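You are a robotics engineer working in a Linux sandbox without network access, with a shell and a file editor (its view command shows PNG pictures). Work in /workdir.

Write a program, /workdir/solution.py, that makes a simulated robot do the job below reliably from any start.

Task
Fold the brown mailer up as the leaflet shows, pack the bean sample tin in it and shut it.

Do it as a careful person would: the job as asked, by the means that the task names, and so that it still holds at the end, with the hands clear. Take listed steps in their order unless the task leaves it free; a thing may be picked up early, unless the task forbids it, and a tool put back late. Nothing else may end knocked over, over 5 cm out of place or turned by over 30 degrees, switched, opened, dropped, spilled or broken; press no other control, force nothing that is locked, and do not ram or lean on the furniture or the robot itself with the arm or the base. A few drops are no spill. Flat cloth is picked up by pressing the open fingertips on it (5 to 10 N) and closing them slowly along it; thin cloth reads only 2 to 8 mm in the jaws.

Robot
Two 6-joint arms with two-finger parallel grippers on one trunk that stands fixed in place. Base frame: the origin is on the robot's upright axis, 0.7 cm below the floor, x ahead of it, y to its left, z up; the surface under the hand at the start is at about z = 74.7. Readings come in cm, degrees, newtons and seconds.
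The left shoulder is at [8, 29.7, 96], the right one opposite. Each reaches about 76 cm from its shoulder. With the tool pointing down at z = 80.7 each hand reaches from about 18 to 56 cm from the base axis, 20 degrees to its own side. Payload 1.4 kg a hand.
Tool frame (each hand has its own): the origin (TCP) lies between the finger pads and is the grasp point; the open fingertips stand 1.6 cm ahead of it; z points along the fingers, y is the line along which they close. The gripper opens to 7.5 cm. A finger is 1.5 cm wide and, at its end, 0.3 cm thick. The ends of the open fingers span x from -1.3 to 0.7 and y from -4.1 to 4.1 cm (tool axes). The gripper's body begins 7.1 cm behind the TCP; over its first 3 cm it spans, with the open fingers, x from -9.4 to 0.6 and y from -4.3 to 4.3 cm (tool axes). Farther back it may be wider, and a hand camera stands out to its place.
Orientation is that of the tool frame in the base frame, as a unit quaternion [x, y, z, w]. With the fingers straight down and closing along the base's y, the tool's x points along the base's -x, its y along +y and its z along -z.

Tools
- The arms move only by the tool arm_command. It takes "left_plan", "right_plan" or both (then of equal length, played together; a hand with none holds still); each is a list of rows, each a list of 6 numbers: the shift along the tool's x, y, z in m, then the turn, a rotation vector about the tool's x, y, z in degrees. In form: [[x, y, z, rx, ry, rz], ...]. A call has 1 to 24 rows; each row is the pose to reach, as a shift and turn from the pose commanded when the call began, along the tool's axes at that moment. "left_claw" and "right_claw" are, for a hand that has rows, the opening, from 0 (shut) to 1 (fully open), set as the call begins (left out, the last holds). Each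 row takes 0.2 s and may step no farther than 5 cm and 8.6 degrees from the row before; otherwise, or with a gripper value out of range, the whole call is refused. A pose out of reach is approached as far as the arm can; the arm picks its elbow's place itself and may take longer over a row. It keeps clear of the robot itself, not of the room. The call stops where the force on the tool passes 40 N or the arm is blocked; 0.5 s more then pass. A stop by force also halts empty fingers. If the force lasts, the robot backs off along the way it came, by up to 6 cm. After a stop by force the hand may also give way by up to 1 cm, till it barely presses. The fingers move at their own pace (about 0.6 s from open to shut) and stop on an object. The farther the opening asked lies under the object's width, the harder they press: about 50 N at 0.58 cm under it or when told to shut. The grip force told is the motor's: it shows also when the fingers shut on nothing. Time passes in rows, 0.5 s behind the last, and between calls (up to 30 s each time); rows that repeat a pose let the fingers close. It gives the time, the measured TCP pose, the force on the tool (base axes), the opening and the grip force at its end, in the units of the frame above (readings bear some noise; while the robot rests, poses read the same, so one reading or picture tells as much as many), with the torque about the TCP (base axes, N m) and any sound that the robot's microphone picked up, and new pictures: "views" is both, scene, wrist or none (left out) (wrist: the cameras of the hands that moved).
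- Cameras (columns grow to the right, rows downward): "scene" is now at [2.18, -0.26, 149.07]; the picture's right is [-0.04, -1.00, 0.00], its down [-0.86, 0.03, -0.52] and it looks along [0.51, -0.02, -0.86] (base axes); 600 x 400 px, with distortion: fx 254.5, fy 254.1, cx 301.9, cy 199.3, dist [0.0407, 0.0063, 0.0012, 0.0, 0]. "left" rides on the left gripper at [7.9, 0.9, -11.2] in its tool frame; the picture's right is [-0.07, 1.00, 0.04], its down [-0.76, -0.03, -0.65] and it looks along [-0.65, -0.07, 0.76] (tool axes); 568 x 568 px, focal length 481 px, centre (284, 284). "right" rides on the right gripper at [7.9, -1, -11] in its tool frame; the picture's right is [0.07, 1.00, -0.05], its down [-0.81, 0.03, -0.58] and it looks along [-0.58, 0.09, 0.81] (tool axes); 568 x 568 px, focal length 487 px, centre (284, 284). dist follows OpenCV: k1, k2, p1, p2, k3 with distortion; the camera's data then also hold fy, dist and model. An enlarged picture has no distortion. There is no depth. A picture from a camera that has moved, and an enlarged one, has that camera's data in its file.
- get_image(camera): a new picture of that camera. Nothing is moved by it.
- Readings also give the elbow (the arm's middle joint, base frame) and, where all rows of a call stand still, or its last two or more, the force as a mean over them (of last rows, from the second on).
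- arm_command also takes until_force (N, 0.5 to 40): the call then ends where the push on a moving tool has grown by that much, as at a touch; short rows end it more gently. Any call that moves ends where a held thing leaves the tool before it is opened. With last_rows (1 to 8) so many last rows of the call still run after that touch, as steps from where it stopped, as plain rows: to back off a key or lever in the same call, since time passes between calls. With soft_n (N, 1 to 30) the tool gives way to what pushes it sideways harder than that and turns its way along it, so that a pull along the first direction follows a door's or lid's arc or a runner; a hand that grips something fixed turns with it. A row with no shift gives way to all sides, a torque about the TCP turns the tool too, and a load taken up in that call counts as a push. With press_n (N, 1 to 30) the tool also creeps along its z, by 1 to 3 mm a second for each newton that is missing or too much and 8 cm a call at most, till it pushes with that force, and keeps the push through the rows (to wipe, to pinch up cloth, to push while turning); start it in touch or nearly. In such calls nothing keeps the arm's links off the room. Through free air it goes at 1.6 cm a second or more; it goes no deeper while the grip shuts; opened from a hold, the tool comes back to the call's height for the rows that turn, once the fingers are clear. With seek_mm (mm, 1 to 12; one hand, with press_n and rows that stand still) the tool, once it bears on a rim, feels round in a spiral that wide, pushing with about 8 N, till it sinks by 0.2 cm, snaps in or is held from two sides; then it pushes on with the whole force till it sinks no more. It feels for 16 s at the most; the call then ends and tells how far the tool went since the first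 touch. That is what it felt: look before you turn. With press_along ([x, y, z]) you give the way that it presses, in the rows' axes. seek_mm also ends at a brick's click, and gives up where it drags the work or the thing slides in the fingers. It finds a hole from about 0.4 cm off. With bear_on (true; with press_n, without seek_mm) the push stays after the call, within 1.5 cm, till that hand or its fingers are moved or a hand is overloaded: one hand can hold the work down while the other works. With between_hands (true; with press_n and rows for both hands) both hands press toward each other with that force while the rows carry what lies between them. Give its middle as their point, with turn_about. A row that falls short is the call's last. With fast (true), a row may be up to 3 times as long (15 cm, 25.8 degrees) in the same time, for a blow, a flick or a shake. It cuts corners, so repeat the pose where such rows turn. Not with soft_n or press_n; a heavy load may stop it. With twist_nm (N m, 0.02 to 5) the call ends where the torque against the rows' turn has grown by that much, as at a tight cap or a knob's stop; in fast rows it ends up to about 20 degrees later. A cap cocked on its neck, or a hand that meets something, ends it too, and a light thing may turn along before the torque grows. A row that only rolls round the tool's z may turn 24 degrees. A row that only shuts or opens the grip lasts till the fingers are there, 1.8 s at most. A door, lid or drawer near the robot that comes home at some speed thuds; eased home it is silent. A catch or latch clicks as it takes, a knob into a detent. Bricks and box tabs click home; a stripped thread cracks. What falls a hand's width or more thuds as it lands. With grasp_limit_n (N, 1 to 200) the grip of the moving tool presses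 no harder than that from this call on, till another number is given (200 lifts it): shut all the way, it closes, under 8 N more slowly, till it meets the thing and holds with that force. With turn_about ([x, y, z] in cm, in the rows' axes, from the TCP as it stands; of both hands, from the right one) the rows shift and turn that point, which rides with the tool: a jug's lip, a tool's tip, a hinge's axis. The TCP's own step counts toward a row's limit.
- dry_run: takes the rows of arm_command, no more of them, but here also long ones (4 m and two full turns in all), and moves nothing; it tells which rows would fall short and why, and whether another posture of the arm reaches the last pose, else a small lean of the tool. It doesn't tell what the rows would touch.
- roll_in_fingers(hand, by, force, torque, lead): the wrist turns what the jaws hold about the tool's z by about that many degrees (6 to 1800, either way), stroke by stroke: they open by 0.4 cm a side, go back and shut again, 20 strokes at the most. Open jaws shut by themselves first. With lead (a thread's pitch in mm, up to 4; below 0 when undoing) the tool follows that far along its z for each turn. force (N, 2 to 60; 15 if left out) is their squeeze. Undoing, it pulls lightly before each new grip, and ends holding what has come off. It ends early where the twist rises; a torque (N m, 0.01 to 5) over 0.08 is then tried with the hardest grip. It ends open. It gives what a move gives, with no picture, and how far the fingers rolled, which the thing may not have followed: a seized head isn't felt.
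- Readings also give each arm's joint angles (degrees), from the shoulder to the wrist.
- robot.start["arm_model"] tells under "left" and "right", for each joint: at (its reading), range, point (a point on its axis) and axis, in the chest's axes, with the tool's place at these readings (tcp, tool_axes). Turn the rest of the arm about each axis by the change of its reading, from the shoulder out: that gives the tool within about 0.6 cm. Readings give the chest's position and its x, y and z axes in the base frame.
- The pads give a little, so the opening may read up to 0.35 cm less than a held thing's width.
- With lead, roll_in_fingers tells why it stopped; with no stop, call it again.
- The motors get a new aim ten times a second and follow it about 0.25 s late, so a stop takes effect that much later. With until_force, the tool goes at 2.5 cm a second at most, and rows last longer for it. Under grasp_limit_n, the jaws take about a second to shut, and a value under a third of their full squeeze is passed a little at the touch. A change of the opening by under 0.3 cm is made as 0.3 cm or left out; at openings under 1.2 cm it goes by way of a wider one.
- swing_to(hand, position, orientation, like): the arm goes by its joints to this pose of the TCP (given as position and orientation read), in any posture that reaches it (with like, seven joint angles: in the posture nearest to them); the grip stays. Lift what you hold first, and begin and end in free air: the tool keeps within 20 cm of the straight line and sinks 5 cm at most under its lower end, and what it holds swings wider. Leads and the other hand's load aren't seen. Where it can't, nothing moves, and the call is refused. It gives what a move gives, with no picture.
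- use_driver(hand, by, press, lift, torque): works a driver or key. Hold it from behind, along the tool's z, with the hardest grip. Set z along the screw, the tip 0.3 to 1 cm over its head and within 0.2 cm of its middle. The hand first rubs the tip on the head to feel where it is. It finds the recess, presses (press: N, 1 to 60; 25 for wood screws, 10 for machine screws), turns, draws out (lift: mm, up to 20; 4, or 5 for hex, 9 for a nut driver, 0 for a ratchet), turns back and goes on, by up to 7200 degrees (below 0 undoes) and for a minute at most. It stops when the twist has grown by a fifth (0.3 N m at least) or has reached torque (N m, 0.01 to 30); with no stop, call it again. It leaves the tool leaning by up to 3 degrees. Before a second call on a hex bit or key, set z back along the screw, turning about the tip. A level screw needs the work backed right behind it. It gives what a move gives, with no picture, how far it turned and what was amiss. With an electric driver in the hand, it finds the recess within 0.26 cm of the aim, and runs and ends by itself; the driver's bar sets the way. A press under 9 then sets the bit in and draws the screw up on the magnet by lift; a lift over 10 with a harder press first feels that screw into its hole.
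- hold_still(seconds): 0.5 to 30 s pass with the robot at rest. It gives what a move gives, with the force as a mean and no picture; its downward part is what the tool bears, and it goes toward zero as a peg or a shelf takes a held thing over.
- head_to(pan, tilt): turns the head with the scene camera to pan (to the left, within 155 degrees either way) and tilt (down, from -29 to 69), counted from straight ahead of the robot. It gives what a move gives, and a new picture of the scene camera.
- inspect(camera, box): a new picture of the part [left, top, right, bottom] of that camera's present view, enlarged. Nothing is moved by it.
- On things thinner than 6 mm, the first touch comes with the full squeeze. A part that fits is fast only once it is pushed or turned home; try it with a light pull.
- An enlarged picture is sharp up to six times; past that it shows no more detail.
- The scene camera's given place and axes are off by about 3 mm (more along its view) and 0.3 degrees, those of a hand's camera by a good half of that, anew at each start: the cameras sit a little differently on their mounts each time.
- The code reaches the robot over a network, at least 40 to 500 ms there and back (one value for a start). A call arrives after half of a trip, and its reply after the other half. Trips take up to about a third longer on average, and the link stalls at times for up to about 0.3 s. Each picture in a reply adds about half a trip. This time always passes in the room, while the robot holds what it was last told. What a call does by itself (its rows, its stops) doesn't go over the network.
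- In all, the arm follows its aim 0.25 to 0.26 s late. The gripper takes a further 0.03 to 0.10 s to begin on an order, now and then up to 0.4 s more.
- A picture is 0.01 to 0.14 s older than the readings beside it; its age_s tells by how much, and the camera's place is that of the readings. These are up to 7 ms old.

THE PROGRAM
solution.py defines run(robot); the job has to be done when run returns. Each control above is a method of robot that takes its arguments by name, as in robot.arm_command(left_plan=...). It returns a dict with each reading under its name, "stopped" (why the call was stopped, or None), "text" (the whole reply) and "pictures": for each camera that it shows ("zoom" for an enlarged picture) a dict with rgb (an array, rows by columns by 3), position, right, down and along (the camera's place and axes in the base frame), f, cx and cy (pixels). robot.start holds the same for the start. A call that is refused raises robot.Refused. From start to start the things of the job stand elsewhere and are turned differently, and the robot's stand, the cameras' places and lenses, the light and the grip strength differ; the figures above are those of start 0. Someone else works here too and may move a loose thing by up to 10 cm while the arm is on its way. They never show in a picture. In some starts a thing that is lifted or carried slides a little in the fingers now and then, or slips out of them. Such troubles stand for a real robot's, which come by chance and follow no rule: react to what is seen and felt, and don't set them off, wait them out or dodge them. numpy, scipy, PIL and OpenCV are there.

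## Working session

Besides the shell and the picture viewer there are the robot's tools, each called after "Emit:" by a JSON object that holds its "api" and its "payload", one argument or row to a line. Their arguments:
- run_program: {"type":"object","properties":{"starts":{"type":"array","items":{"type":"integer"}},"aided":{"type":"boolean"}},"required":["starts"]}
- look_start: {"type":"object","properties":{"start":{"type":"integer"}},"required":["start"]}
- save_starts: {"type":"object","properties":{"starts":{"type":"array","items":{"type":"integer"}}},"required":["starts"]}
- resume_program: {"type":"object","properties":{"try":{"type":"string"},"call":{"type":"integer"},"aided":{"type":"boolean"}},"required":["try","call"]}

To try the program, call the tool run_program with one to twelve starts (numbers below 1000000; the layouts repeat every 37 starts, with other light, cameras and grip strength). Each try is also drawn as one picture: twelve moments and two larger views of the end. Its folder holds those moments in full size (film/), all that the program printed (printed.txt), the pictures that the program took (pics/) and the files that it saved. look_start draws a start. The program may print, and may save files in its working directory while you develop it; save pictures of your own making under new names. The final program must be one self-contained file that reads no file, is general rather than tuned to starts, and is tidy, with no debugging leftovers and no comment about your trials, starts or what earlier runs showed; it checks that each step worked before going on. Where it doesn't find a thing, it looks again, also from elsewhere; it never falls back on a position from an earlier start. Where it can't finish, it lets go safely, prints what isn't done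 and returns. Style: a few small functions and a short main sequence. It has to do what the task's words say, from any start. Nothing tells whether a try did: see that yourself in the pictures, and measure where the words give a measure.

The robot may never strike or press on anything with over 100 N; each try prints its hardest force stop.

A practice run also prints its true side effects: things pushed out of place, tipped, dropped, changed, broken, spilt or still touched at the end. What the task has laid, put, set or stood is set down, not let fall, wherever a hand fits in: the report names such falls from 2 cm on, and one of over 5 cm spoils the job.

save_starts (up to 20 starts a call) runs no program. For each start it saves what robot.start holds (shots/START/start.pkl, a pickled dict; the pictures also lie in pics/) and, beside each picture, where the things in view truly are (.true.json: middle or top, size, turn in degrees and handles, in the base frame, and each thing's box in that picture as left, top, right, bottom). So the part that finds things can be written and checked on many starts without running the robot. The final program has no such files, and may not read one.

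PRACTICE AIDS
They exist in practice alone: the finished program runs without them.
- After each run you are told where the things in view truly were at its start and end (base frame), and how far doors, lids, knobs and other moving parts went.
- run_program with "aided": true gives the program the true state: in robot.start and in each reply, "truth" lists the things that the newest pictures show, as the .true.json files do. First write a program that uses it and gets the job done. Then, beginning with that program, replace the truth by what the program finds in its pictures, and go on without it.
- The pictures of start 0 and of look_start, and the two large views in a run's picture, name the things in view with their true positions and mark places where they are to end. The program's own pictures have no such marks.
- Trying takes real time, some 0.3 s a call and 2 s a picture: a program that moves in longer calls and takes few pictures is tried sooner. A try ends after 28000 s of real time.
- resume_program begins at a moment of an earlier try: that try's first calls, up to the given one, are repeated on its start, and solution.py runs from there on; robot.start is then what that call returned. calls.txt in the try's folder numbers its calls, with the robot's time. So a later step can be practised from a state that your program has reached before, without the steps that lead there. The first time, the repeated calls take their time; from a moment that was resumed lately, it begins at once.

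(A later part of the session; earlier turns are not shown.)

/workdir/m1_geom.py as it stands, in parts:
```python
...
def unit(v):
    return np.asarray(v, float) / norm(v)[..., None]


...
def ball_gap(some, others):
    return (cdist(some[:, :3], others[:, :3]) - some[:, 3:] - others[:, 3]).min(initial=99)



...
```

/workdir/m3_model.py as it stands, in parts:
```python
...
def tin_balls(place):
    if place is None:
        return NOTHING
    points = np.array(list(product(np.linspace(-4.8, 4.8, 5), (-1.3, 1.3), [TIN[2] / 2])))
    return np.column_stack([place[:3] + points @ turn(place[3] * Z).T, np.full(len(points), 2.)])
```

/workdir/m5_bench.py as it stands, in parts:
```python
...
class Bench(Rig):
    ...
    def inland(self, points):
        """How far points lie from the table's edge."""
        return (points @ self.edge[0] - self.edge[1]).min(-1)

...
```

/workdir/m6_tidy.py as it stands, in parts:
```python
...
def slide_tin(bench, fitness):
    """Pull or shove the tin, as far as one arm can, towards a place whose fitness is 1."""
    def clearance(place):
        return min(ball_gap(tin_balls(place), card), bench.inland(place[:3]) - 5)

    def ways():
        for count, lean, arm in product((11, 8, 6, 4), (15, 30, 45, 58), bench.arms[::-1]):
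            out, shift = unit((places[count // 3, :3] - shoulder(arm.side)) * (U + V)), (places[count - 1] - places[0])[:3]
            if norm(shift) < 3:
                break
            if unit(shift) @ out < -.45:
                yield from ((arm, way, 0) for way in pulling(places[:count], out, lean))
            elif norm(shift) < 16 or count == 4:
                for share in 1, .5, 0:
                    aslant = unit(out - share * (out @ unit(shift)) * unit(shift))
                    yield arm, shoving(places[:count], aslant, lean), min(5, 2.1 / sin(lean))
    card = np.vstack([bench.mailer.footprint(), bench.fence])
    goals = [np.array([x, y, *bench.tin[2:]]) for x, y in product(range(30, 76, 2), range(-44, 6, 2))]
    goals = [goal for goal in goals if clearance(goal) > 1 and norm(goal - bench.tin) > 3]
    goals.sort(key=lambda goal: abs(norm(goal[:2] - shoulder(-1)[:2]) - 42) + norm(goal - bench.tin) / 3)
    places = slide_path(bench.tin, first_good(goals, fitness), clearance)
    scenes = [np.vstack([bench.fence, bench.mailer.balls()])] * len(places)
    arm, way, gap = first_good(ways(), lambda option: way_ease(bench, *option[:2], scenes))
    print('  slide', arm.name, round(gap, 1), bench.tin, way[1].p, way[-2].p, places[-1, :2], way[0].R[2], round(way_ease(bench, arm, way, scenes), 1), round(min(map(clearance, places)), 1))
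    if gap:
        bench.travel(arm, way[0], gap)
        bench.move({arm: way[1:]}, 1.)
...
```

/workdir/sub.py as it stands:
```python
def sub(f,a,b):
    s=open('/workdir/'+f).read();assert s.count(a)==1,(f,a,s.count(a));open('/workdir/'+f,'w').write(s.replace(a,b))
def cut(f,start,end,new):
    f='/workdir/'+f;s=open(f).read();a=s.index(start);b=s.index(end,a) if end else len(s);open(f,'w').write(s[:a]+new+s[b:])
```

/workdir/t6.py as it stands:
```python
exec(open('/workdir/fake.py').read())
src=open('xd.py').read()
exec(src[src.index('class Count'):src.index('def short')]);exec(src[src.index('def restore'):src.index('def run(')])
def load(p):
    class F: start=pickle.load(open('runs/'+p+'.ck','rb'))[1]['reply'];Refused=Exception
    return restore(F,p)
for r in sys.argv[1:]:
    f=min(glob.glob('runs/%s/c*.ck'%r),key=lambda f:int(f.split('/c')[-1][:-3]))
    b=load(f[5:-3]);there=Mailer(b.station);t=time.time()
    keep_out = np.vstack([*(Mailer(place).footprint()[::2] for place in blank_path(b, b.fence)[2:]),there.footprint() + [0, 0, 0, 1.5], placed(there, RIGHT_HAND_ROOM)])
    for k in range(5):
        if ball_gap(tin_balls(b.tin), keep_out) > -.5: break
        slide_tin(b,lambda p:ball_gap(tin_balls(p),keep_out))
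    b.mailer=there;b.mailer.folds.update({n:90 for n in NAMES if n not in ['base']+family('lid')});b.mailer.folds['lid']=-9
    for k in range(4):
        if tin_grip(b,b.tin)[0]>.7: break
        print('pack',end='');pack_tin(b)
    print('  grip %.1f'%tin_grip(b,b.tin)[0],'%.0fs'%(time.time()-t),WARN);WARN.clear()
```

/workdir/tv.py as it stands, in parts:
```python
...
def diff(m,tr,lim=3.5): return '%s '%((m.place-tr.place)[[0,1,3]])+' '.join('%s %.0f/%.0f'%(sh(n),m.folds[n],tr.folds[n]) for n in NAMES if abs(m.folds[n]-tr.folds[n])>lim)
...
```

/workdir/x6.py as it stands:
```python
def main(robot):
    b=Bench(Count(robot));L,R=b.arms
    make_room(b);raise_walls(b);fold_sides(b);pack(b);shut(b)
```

Emit:
{"api": "resume_program", "payload": {
  "try": "103_start19",
  "call": 54
}}

```text
start 19: the program ran to its end; ended at 189 s after 24 calls; force stops 0; side effects: none; picture: runs/106_start19/film.png
truly, at the start (base frame, cm): brown mailer middle [32.3, 12.7, 74.6], turned -45.0 degrees; bean sample tin middle [65.0, 18.4, 76.1], turned 39.0 degrees; brown mailer inside top [32.6, 13.0, 74.7], turned -45.0 degrees; brown mailer right front ear middle [35.0, -3.7, 74.6], turned to -0.0 degrees (shut 90.0, open 0.0); brown mailer front wall middle [25.4, 5.8, 74.6], turned to 0.0 degrees (shut 90.0, open 0.0); brown mailer right outer wall middle [42.2, 2.8, 74.6], turned to 0.0 degrees (shut 90.0, open 0.0); brown mailer left back ear middle [29.6, 29.1, 74.6], turned to 0.0 degrees (shut 90.0, open 0.0); brown mailer right wall top middle [44.6, 0.3, 74.6], turned to 0.0 degrees (shut 90.0, open 0.0); brown mailer left lid wing middle [37.7, 35.1, 74.6], turned to 0.0 degrees (shut 90.0, open 0.0); brown mailer left outer wall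 middle [22.4, 22.6, 74.6], turned to 0.0 degrees (shut 90.0, open 0.0); brown mailer left wall top middle [20.0, 25.1, 74.6], turned to 0.0 degrees (shut 90.0, open 0.0); brown mailer right inner wall middle [47.1, -2.1, 74.6], turned to 0.0 degrees (shut 90.0, open 0.0); brown mailer left inner wall middle [17.5, 27.5, 74.6], turned to 0.0 degrees (shut 90.0, open 0.0); brown mailer back wall middle [39.2, 19.6, 74.6], turned to -0.0 degrees (shut 90.0, open 0.0); brown mailer lid middle [46.1, 26.4, 74.6], turned to -0.0 degrees (shut 90.0, open 0.0); brown mailer right back ear middle [48.7, 10.0, 74.6], turned to 0.0 degrees (shut 90.0, open 0.0)
truly, at the end (base frame, cm): brown mailer middle [32.3, 12.7, 74.6], turned -45.0 degrees; bean sample tin middle [60.4, -19.3, 76.1], turned -4.0 degrees; brown mailer inside top [32.6, 13.0, 74.7], turned -45.0 degrees; leaflet middle [51.6, 54.8, 87.7], turned -39.0 degrees; brown mailer left back ear middle [29.6, 29.1, 74.6], turned to 0.0 degrees (shut 90.0, open 0.0); brown mailer left lid wing middle [37.7, 35.1, 74.6], turned to 0.0 degrees (shut 90.0, open 0.0); brown mailer left outer wall middle [22.4, 22.6, 74.6], turned to 0.0 degrees (shut 90.0, open 0.0)
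truly, parts that move: brown mailer right front ear turns from 90 (shut) to 0 (open) degrees: -0 at the start, -0 to -0 on the way, -0 at the end; brown mailer front wall turns from 90 (shut) to 0 (open) degrees: 0 at the start, 0 to 0 on the way, 0 at the end; brown mailer right outer wall turns from 90 (shut) to 0 (open) degrees: 0 at the start, 0 to 0 on the way, 0 at the end; brown mailer left back ear turns from 90 (shut) to 0 (open) degrees: 0 at the start, 0 to 0 on the way, 0 at the end; brown mailer right wall top turns from 90 (shut) to 0 (open) degrees: 0 at the start, 0 to 0 on the way, 0 at the end; brown mailer left lid wing turns from 90 (shut) to 0 (open) degrees: 0 at the start, 0 to 0 on the way, 0 at the end; brown mailer left outer wall turns from 90 (shut) to 0 (open) degrees: 0 at the start, 0 to 0 on the way, 0 at the end; brown mailer left wall top turns from 90 (shut) to 0 (open) degrees: 0 at the start, 0 to 0 on the way, 0 at the end
from 103_start19/c54 0.18685557720283652
station [ 41.    2.   74.3 -90. ] blank [ 32.3  12.5  74.3 -45. ] tin [64.9 18.2 74.3 38.9] edge 55 11
## 54 slide the tin aside 68s
  slide left 4.2 [64.9 18.2 74.3 38.9] [66.1 26.4 76.2] [64.9  9.9 76.2] [ 62. -22.] [-0.  -0.5 -0.9] 0.2 0.1
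## 65 slide the tin aside 88s
  slide right 0 [ 65.8   5.9  74.3 176.7] [65.8  5.9 77.7] [ 60.  -20.   77.7] [ 60. -20.] [-0.1  0.7 -0.7] 1.1 2.5
[ 60.4 -19.4  74.3 176.4]
END 108s
```

```bash
cd /workdir && cat > e.py <<'EOF'
from sub import *
sub('m6_tidy.py',"if unit(shift) @ out < -.45:","if unit(shift) @ out < (-.9 if lean > 45 else -.5):")
EOF
python e.py; python t6.py 103_start{1,10,14} 098_start12 | sed 's/  */ /g' | grep -v '^from'; ./mk x6.py
```

```text
 slide right 0 [ 70.1 0.9 73.3 115.6] [70.1 0.9 76.7] [ 60. -16. 76.7] [ 60. -16.] [-0.1 0.7 -0.7] 0.6 1.4
 grip 1.0 0s {}
 slide left 3.0 [ 70.5 3.7 73.7 148. ] [70.8 11.4 75.6] [71.6 0.8 75.6] [ 64. -18.] [ 0.1 -0.7 -0.7] 0.3 -0.1
 slide left 2.5 [ 71.6 0.8 73.7 148. ] [72.6 8.5 75.6] [72.8 -1.1 75.6] [ 64. -18.] [ 0. -0.8 -0.5] 0.7 1.1
 slide left 2.5 [ 72.8 -1.1 73.7 148. ] [74.2 6.1 75.6] [73.8 -2.7 75.6] [ 64. -18.] [ 0.1 -0.8 -0.5] 0.4 1.7
 slide right 0 [ 73.8 -2.7 73.7 148. ] [73.8 -2.7 77.1] [ 64. -18. 77.1] [ 64. -18.] [-0.1 0.7 -0.7] -0.4 1.6Traceback (most recent call last):
  File "/workdir/t6.py", line 13, in <module>
    slide_tin(b,lambda p:ball_gap(tin_balls(p),keep_out))
    ~~~~~~~~~^^^^^^^^^^^^^^^^^^^^^^^^^^^^^^^^^^^^^^^^^^^^
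  File "m6_tidy.py", line 153, in slide_tin
    slide(bench, {arm: way})
    ~~~~~^^^^^^^^^^^^^^^^^^^
  File "m6_tidy.py", line 68, in slide
    bench.travel(arm, way[0], 0)
    ~~~~~~~~~~~~^^^^^^^^^^^^^^^^
  File "m5_bench.py", line 54, in travel
    if not self.move({arm: self.route(arm, goal)}, step=4.4, **options):
                           ~~~~~~~~~~^^^^^^^^^^^
  File "m5_bench.py", line 48, in route
    raise Failed(f'the {arm.name} hand finds no free way')
Failed: the right hand finds no free way
```

```bash
cd /workdir && cat > e.py <<'EOF'
from sub import *
sub('m6_tidy.py',"if unit(shift) @ out < (-.9 if lean > 45 else -.5):","if max(unit(np.diff(places[:count, :3], axis=0)) @ out) < -.5:")
sub('m6_tidy.py',"""    def clearance(place):
        return min(ball_gap(tin_balls(place), card), bench.inland(place[:3]) - 5)
""","""    def clearance(place, nudge=2.5):
        return min(ball_gap(tin_balls(place), card) + nudge, bench.inland(place[:3]) - 5)
""")
sub('m6_tidy.py',"if clearance(goal) > 1 and","if clearance(goal, 0) > 1 and")
EOF
python e.py; python t6.py 103_start{1,2,10,14,16,19} 098_start12 | sed 's/  */ /g' | grep -v '^from'; ./mk x6.py
```

```text
 slide right 0 [ 70.1 0.9 73.3 115.6] [70.1 0.9 76.7] [ 63. -10.9 76.7] [ 60. -16.] [-0.4 0.7 -0.5] 0.9 1.4
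 slide right 0 [ 63. -10.9 73.3 115.6] [ 63. -10.9 76.7] [ 60. -16. 76.7] [ 60. -16.] [-0.1 0.5 -0.9] 2.9 1.4
 grip 1.0 1s {}
 slide left 4.2 [63.4 21.9 74.5 78.2] [62.9 30.6 76.4] [64.9 14.8 76.4] [ 68. -14.] [ 0.1 -0.5 -0.9] 1.0 1.8
 slide left 4.2 [64.9 14.8 74.5 78.2] [64.5 23.4 76.4] [66. 9.7 76.4] [ 68. -14.] [ 0.2 -0.5 -0.9] 0.9 1.8
 slide left 3.0 [66. 9.7 74.5 78.2] [66.1 18.3 76.4] [67.2 6.2 76.4] [ 68. -14.] [ 0.1 -0.7 -0.7] 0.8 1.8
 slide left 3.0 [67.2 6.2 74.5 78.2] [67.7 14.8 76.4] [68.1 3.7 76.4] [ 68. -14.] [ 0.1 -0.7 -0.7] 1.0 1.8
 slide left 3.0 [68.1 3.7 74.5 78.2] [69.1 12.2 76.4] [69. 2. 76.4] [ 68. -14.] [ 0.1 -0.7 -0.7] 1.0 1.8
pack slide right 0 [69. 2. 74.5 78.2] [69. 2. 77.9] [65.7 -1. 77.9] [58. -8.] [-0.4 0.7 -0.5] 0.6 1.7
pack slide right 0 [65.7 -1. 74.5 78.2] [65.7 -1. 77.9] [63.4 -3.1 77.9] [58. -8.] [-0.1 0.7 -0.7] 0.2 1.7
pack slide right 0 [63.4 -3.1 74.5 78.2] [63.4 -3.1 77.9] [60.7 -5.6 77.9] [58. -8.] [-0.2 -0.4 -0.9] 0.6 1.7
 grip 1.0 3s {('', 'r:right wing'): (-0.5, 35), ('', 'r:lid'): (-0.4, 35), ('', 'LIMrfar'): (3.2, 35)}
 slide left 3.0 [ 70.5 3.7 73.7 148. ] [70.8 11.4 75.6] [71.6 0.8 75.6] [ 64. -18.] [ 0.1 -0.7 -0.7] 0.3 2.4
 slide right 0 [ 71.6 0.8 73.7 148. ] [71.6 0.8 77.1] [ 66.3 -14.8 77.1] [ 64. -18.] [-0.4 0.7 -0.5] 0.9 1.8
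 grip 1.6 1s {('', 'LIMlfar'): (3.7, 0)}
 slide right 4.2 [ 59.3 -2.2 74.6 128.7] [56.3 6. 76.5] [ 64.4 -12.4 76.5] [ 68. -22.] [ 0. -0.5 -0.9] 1.6 1.9
 slide right 4.2 [ 64.4 -12.4 74.6 128.7] [61.9 -3.9 76.5] [ 67.3 -18.3 76.5] [ 68. -22.] [-0. -0.5 -0.9] 1.9 1.9
 slide right 3.0 [ 67.3 -18.3 74.6 128.7] [66.4 -9.5 76.5] [ 68.1 -18.1 76.5] [ 68. -22.] [-0. -0.7 -0.7] 1.1 1.9
 slide right 3.0 [ 68.1 -18.1 74.6 128.7] [69.4 -9.7 76.5] [ 69. -18.3 76.5] [ 68. -22.] [ 0. -0.7 -0.7] 1.0 1.9
 slide right 2.5 [ 69. -18.3 74.6 128.7] [ 72.3 -10.5 76.5] [ 70.2 -18.2 76.5] [ 68. -22.] [-0.2 -0.8 -0.5] 0.8 1.9
pack slide right 0 [ 70.2 -18.2 74.6 128.7] [ 70.2 -18.2 78. ] [ 64.4 -18.1 78. ] [ 62. -18.] [-0.1 0.7 -0.7] 1.1 2.1
 grip 1.8 2s {}
 slide left 4.2 [66.8 13.6 73.9 26.2] [68.1 21.2 75.8] [66.3 3.5 75.8] [ 64. -14.] [-0. -0.5 -0.9] 1.1 1.0
 slide right 0 [66.3 3.5 73.9 26.2] [66.3 3.5 77.3] [ 64. -14. 77.3] [ 64. -14.] [-0.1 0.7 -0.7] 1.3 1.0
 grip 1.3 0s {}
 slide left 4.2 [64.9 18.2 74.3 38.9] [66.1 26.4 76.2] [64.9 9.9 76.2] [ 62. -22.] [-0. -0.5 -0.9] 0.2 2.0
 slide left 4.2 [64.9 9.9 74.3 38.9] [66.3 18.1 76.2] [65. 4. 76.2] [ 62. -22.] [ 0. -0.5 -0.9] 1.2 2.0
 slide right 0 [65. 4. 74.3 38.9] [65. 4. 77.7] [ 62. -22. 77.7] [ 62. -22.] [-0.1 0.7 -0.7] 1.3 2.0
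 grip 2.6 1s {('', 'FENCE'): (-0.1, 0)}
pack slide right 0 [ 72.2 -33.6 73.4 7.9] [ 72.2 -33.6 76.8] [ 48. -22. 76.8] [ 48. -22.] [-0.1 0.7 -0.7] 1.2 1.2
 grip 2.1 0s {}
```

```bash
cd /workdir && ls && wc -l m*.py xd.py x6.py solution.py && cat x6.py xd.py m9_main.py
```

```text
a1.py
a2.py
a3.py
dev.py
dl.py
e.py
fake.py
ft
lay.pkl
lay2.pkl
ld.py
lg.py
lib1.py
m1_geom.py
m2_motion.py
m3_model.py
m4_vision.py
m4_wision.py
m5_bench.py
m6_skills.py
m6_tidy.py
m7_steps.py
m8_shut.py
m9_main.py
mk
mo.py
model0.py
mont.py
o.png
old
pics
q.py
rec.pkl
runs
sh.py
shots
solution.py
start0
sub.py
t1.py
t2.py
t3.py
t4.py
t5.py
t6.py
tv.py
x1.py
x2.py
x3.py
x4.py
x5.py
x6.py
x7.py
x8.py
xd.py
   148 m1_geom.py
   159 m2_motion.py
   129 m3_model.py
   222 m4_vision.py
   109 m4_wision.py
   161 m5_bench.py
   265 m6_skills.py
   155 m6_tidy.py
   290 m7_steps.py
   125 m8_shut.py
   190 m9_main.py
     8 mo.py
    27 model0.py
    17 mont.py
   116 xd.py
     3 x6.py
  2072 solution.py
  4196 total
def main(robot):
    b=Bench(Count(robot));L,R=b.arms
    make_room(b);raise_walls(b);fold_sides(b);pack(b);shut(b)

# ---- dev helpers
import pickle, time, os
np.set_printoptions(precision=1, suppress=True, linewidth=200)
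_take = Rig.take
def take(self, reply):
    for l in reply['text'].split('\n'):
        if not l.startswith(('t:', 'left_', 'right_', 'chest', 'head', 'stops so')) and 'joints allow' not in l and 'pics/' not in l: print('  >>', l[:300])
    track(self, reply.get('truth'))
    return _take(self, reply)
Rig.take = take
class Count:
    def __init__(s, robot, n=0): s.r, s.n, s.start, s.Refused = robot, n, robot.start, robot.Refused
    def __getattr__(s, k):
        def f(**kw):
            r = getattr(s.r, k)(**kw); s.n += 1; return r
        return f
def short(n): return n.replace('brown mailer', '').replace(' wall', '').replace('lid wing', 'wing').replace(' flap', '').strip()
def true_place(truth):
    T = {short(t['name']): t for t in truth}; m = T.get('')
    if m is None: return None
    A = [(0, 0)]; B = [m['centre'][:2]]
    for n in ('front', 'back', 'left outer', 'right outer'):
        if n in T: A += [PANELS[n].hinge[:2]]; B += [T[n]['pivot'][:2]]
    A = np.array(A) @ [1, 1j]; B = np.array(B) @ [1, 1j]
    a = np.angle(((B - B.mean()) * np.conj(A - A.mean())).sum() + 10 * np.exp(1j * np.radians(m['yaw']))); o = B.mean() - A.mean() * np.exp(1j * a)
    return np.array([o.real, o.imag, m['centre'][2], np.degrees(a), m['tilt']])
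SHOTS = []
USE_TRUTH = False
QUIET = True
def track(b, T):
    if not T: return
    if not hasattr(b, 'tf'): b.tf = dict.fromkeys(PANELS, 0.); b.tp = None; b.shown = dict(b.tf)
    b.fresh = set()
    for t in T:
        if 'now' in t and short(t['name']) in PANELS: b.tf[short(t['name'])] = t['now']; b.fresh.add(short(t['name']))
    p = true_place(T)
    if p is not None and (b.tp is None or len(b.fresh) > 4 or norm(p - b.tp) > .7): b.tp = p
def changes(b):
    o = ''
    for n, v in b.tf.items():
        if abs(v - b.shown[n]) > (.7 if n in ('front', 'back') and v > 84 else 2.5): o += '%s=%.0f ' % (sh(n), v); b.shown[n] = v
    return o
def sh(n): return n.replace('left ', 'L').replace('right ', 'R').replace(' ear', 'E')
_print = print
def print(*a, **k):
    with open('full.txt', 'a') as f: _print(*a, **k, file=f)
    if not QUIET or str(a[0]).startswith(('EXC', 'Not', 'END')): _print(*a, **k)
def note(b, tag='', arm=None):
    if not hasattr(b, 'bias'): return
    o = ''
    if arm: o += '%s tip %s err %s m%d ' % (arm.name[0], b.mailer.local(arm.pose().p), b.mailer.local(arm.pose().p) - b.mailer.local(arm.goal.p), arm.angles_for(arm.goal)[1])
    d = b.tp[:4] + b.bias - b.mailer.place
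    if norm(d[:3]) > .3 or abs(d[3]) > 1 or b.tp[4]: o += 'MOVED %s tilt %d ' % (d, b.tp[4])
    print('  ', b.robot.n, tag, o + changes(b))
def trace(b, arm, extra):
    if not hasattr(b, 'bias'): return
    keep = dict(b.shown); note(b, '~ x%s' % extra, arm); b.shown = keep
def checked(b, pic, seen, score):
    if not hasattr(b, 'bias'):
        SHOTS.append((b.robot.n, pic, None, None, np.vstack([a.balls(a.pose()) for a in b.arms]), b.mailer.place, dict(b.mailer.folds), set(b.locked)))
        print('  SEE', len(SHOTS) - 1, seen.place, ' '.join('%s=%.0f' % (sh(n), v) for n, v in seen.folds.items() if abs(v) > 4 and n not in b.locked)); return seen
    track(b, b.seen.get('truth')); tr = Mailer(b.tp[:4] + b.bias, b.tf); tr.place[2] = seen.place[2]
    SHOTS.append((b.robot.n, pic, tr.place.copy(), dict(b.tf), np.vstack([a.balls(a.pose()) for a in b.arms]), b.mailer.place, dict(b.mailer.folds), set(b.locked))); pic['palette'] = b.palette; pic['before'] = dict(b.last_folds)
    print('  LOOK', len(SHOTS) - 1, 'moved', (tr.place - b.mailer.place)[[0, 1, 3]], changes(b), '| vision %.0f' % score(seen), (seen.place - tr.place)[[0, 1, 3]],
          ' '.join('%s %.0f/%.0f' % (sh(n), seen.folds[n], v) for n, v in b.tf.items() if abs(seen.folds[n] - v) > 4.5 and n not in b.locked))
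    tr.folds.update(dict.fromkeys(b.locked, 90))
    return tr if USE_TRUTH else seen
AIMS = []
def begin(b, aim):
    AIMS.append(aim)
    if len(AIMS) > 56 or (AIMS[-4:] == [aim] * 4 and aim.startswith(('fold', 'raise'))) or AIMS.count(aim) > 2 and aim.startswith('lock'): raise KeyError('dev stop at ' + aim)
    if hasattr(b, 'tf') and not hasattr(b, 'bias') and aim.startswith('fold'): b.bias = b.mailer.place - b.tp[:4]; print('bias', b.bias)
    print('##', b.robot.n, aim, '%.0fs' % (time.time() - T0)); save(b, 'c%d' % b.robot.n)
T0 = time.time()
def save(b, name):
    r = b.robot; b.robot = None; st = dict(b.__dict__); st['arms'] = [{**a.__dict__, 'views': []} for a in b.arms]; st['holder'] = b.holder and b.holder.name; st['seen'] = None; st['mailer'] = b.mailer.__dict__; del st['left'], st['right']
    pickle.dump((r.n, st), open(name + '.ck', 'wb')) if False else open(name + '.ck', 'wb').write(pickle.dumps((r.n, plain(st)))); b.robot = r
def plain(x):
    if isinstance(x, Pose): return ('POSE', *x)
    if isinstance(x, dict): return {k: plain(v) for k, v in x.items()}
    if isinstance(x, list): return [plain(v) for v in x]
    return x
def restore(robot, *paths):
    def off(path):
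        st = pickle.load(open('/workdir/runs/' + path + '.ck', 'rb'))[1]['reply']
        return sum(norm(np.subtract(st[k + '_position'], robot.start[k + '_position'])) for k in ('left', 'right')) + abs(st['t'] - robot.start['t']) / 5
    path = min(paths, key=off); print('from', path, off(path))
    n, st = pickle.load(open('/workdir/runs/' + path + '.ck', 'rb')); b = Bench(Count(robot, n))
    for a, d in zip(b.arms, st.pop('arms')): a.__dict__.update({k: Pose(*v[1:]) if isinstance(v, tuple) else v for k, v in d.items()})
    b.mailer.__dict__.update(st.pop('mailer')); del st['robot']; b.__dict__.update(st)
    if b.grip is not None: b.grip = Pose(*b.grip[1:]); b.holder = getattr(b, b.holder); b.held = b.held or ('front' if b.grip.p[1] < -5 else None)
    return b
def run(robot):
    try: main(robot)
    except Exception as e:
        import traceback; print('EXC', repr(e), [(f.name, f.lineno) for f in traceback.extract_tb(e.__traceback__)][1:])
    print('END %.0fs' % (time.time() - T0)); robot.head_to(pan=-150, tilt=-25)
    pickle.dump(SHOTS, open('shots.pkl', 'wb')); pickle.dump(LOG, open('log.pkl', 'wb'))
_send = Rig.send
def send(self, commands, options):
    n = max(map(len, commands.values())); P = [commands.get(a, [a.command] * n) for a in self.arms]
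    g = [ball_gap(self.left.balls(l), self.right.balls(r)) for l, r in zip(*P)]; k = int(np.argmin(g))
    if g[k] < 1:
        A, B = self.left.balls(P[0][k]), self.right.balls(P[1][k]); G = cdist(A[:, :3], B[:, :3]) - A[:, 3:] - B[:, 3]
        print('  ARMS %.1f' % g[k], *np.unravel_index(G.argmin(), G.shape))
    for a in commands:
        q, m = min((inverse(a.side, *c[:2]) for c in commands[a]), key=lambda t: t[1])
        if m < 1: print('  LIMIT', a.name, q)
    ok = _send(self, commands, options)
    for a in commands: LOG.append((a.side, ok, a.q, inverse(a.side, *commands[a][-1][:2])[0], commands[a][-1].force, self.reply[a.name + '_ft_force'], self.reply[a.name + '_torque'], a.pose().p - a.goal.p))
    return ok
LOG = []
Rig.send = send
def state(b,tag,arm):
    if hasattr(b,'tf'): print('  ',b.robot.n,tag,'%.2f'%arm.gap,' '.join('%s%.1f'%('' if n in b.fresh else '?',b.tf[n]) for n in ['front','back',*family(arm.name+' outer')]),'clicks',b.clicks)


# ---------------------------------------------------------------- the job

def look(bench):
    """Take the free hands out of the way and see how the mailer stands."""
    bench.park(*(arm for arm in bench.arms if arm is not bench.holder))
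    if bench.holder and not bench.held:
        let_go(bench)
        bench.park(*bench.arms)
    loose = [name for name in NAMES[1:] if name not in bench.locked]
    arms = np.vstack([arm.balls(arm.pose()) for arm in bench.arms])
    for gaze in GAZES:
        guess, pic = bench.mailer, bench.look_close(bench.mailer.world(7 * V), 62)
        score = likeness(pic, bench.palette, arms)
        found = checked(bench, pic, fit_mailer(score, guess, bench.last_folds, loose), score)
        if score(found) < 150:
            bench.look_wide(*gaze)
            continue
        bench.mailer, bench.last_folds = found, dict(found.folds)
        if norm(found.place[:2] - guess.place[:2]) < 2.5:
            return
    raise Failed('the mailer was not found')


def back_off(bench, arm):
    """Set down the tin if the hand has it, open the fingers unless they are shut, and draw them out."""
    if len(arm.load) and abs(arm.gap - TIN[1]) < .5:
        bench.move({arm: [shifted(arm.pose(), (bench.mailer.place[2] - arm.pose().p[2]) * Z)]}, .5, until_force=10)
    arm.load, pose = NOTHING, arm.pose()
    bench.move({arm: [pose] * 3}, gap=max(5, arm.gap + 1) * (arm.gap > .1))
    bench.move({arm: [shifted(pose, up * Z - 7 * pose.R[:, 2]) for up in (0, 3)]}, 1.5)


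def recover(bench):
    """Let go of everything, and take both hands away."""
    for _ in range(3):
        try:
            for arm in sorted(bench.arms, key=lambda arm: arm is bench.holder):
                if arm is bench.holder:
                    let_go(bench)
                elif len(arm.load) or .1 < arm.gap < 1.2 or bench.room(arm, arm.pose(), bench.things()) < 3:
                    back_off(bench, arm)
            bench.park(*bench.arms)
            return
        except (Failed, bench.robot.Refused) as trouble:
            print('While letting go:', trouble)


def ensure(bench, aim, done, step, tries=3, check=look, needed=True):
    """Do a step and check it, again and again till its aim is reached."""
    for _ in range(tries):
        if done():
            return
        begin(bench, aim)
        try:
            step()
            check(bench)
        except (Failed, bench.robot.Refused) as trouble:
            print(f'Trying to {aim}: {trouble}')
            recover(bench)
            check(bench)
    if needed and not done():
        raise Failed(f'could not {aim}')


def bring_mailer(bench, place, slack, **options):
    """Drag the mailer towards its station till it is within the slack of this place."""
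    ensure(bench, 'turn the mailer to face the robot', lambda: all(abs(bench.mailer.place - place) < slack),
           lambda: drag_mailer(bench), needed=False, **options)


def straighten(bench):
    if not bench.held:
        bring_mailer(bench, np.clip(BEST_STATION, bench.station - 1, bench.station + 1), (2, 3, 9, 5.5), tries=2)


def fold(bench, name, low, step, *args, high=125, held=None, unless=lambda: False, **options):
    def attempt():
        if held:
            holding(bench, *held)
        straighten(bench)
        step(bench, *args)
    ensure(bench, f'fold the {name}', lambda: unless() or low < bench.mailer.folds[name] < high, attempt, **options)


def clear_station(bench):
    """Get the tin out of the way of the blank and of the hands."""
    def aside(place):
        return ball_gap(tin_balls(place), keep_out)
    there = Mailer(bench.station)
    keep_out = np.vstack([*(Mailer(place).footprint()[::2] for place in blank_path(bench, bench.fence)[2:]),
                          there.footprint() + [0, 0, 0, 1.5], placed(there, RIGHT_HAND_ROOM)])
    print('station', bench.station, 'blank', bench.mailer.place, 'tin', bench.tin, 'edge %.0f %.0f' % (atan(*bench.edge[0][1::-1, 0]), bench.edge[1][0]))
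    ensure(bench, 'slide the tin aside', lambda: aside(bench.tin) > -.5, lambda: slide_tin(bench, aside), 9, find_both)


def make_room(bench):
    survey(bench)
    for arm in bench.arms:
        calibrate(bench, arm, 5)
    bench.station = choose_station(bench)
    clear_station(bench)
    bring_mailer(bench, bench.station, (.8, 1.2, 9, 2.2), tries=6, check=find_blank)
    find_blank(bench, 1.5)
    for arm in bench.arms:
        calibrate(bench, arm, 11)


def raise_walls(bench):
    def attempt():
        straighten(bench)
        fold(bench, 'left front ear', 22, lift_ear, unless=lambda: bench.mailer.folds['front'] > 14, tries=4)
        fold(bench, 'front', 25, lift_front)
        fold(bench, 'back', 22, crease_back, tries=1, needed=False)
        fold(bench, 'back', 22, lay_base, tries=1)
        straighten(bench)
        raise_back(bench)
    ensure(bench, 'raise the front and back wall', lambda: bench.mailer.folds['back'] > 58, attempt, 4)


def holding(bench, arm, what):
    """See to it that this hand holds the front wall, the ears or the finished side."""
    def take():
        if what == 'ears':
            holding(bench, bench.right, 'front')
        elif bench.holder:
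            let_go(bench)
            look(bench)
        straighten(bench)
        {'front': pinch_front, 'ears': hold_ears, 'side': pinch_side, 'ridge': hold_ridge}[what](bench, arm)
    ensure(bench, f'hold the {what}', lambda: (bench.holder, bench.held) == (arm, what), take, 2)


def lock_side(bench, arm, held):
    holding(bench, bench.other(arm), held)
    begin(bench, 'roll')
    if sum(bench.mailer.folds[name] for name in family(arm.name + ' outer')) < 235:
        if bench.mailer.folds[arm.name + ' top'] < 42:
            crease_top(bench, arm)
        roll_side(bench, arm)
    else:
        reach(bench, arm, shifted(astride(arm), 7 * Z - 3 * V), 4.4)
        stroke(bench, arm, [astride(arm)])
    squeeze_side(bench, arm)
    let_go(bench)


def fold_right_side(bench):
    left, right = bench.arms
    for arm in right, left:
        for wall in 'back', 'front':
            fold(bench, f'{arm.name} {wall} ear', 70, fold_ear, arm, wall, held=(bench.other(arm), 'front'))
        fold(bench, 'right outer', 32, raise_side, right, held=(left, 'front'))
    fold(bench, 'lid', -30, lean_lid, high=-4, held=(left, 'ears'))
    lock_side(bench, right, 'ears')


def fold_left_side(bench):
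    left, right = bench.arms
    for wall in 'back', 'front':
        fold(bench, f'left {wall} ear', 70, fold_ear, left, wall, held=(right, 'side'))
    fold(bench, 'left outer', 32, raise_side, left, held=(right, 'side'))
    lock_side(bench, left, 'side')


def fold_sides(bench):
    ensure(bench, 'lock the right wall', lambda: 'right top' in bench.locked, lambda: fold_right_side(bench))
    ensure(bench, 'lock the left wall', lambda: 'left top' in bench.locked, lambda: fold_left_side(bench))


def pack(bench):
    def check(bench):
        look(bench)
        find_tin(bench)
    find_tin(bench)
    ensure(bench, 'pack the tin', lambda: norm(bench.mailer.local(bench.tin[:3])) < 5, lambda: pack_tin(bench), 7, check)
    bench.packed, bench.tin = bench.mailer.local(bench.tin[:3]), None


def shut(bench):
    for arm in bench.arms[::-1]:
        fold(bench, arm.name + ' wing', 80, fold_wing, arm)
    holder, arm = bench.arms if bench.mailer.local(6 * U)[0] > 0 else bench.arms[::-1]
    fold(bench, 'tuck', 25, fold_tuck, arm, held=(holder, 'ridge'))
    fold(bench, 'lid', 15, lower_lid, arm, held=(holder, 'ridge'))
    fold(bench, 'lid', 68, tuck_in, arm, held=(holder, 'ridge'))
    recover(bench)
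    bench.mailer.folds['lid'] = 80
    fold(bench, 'lid', 86, press_lid, holder)
```

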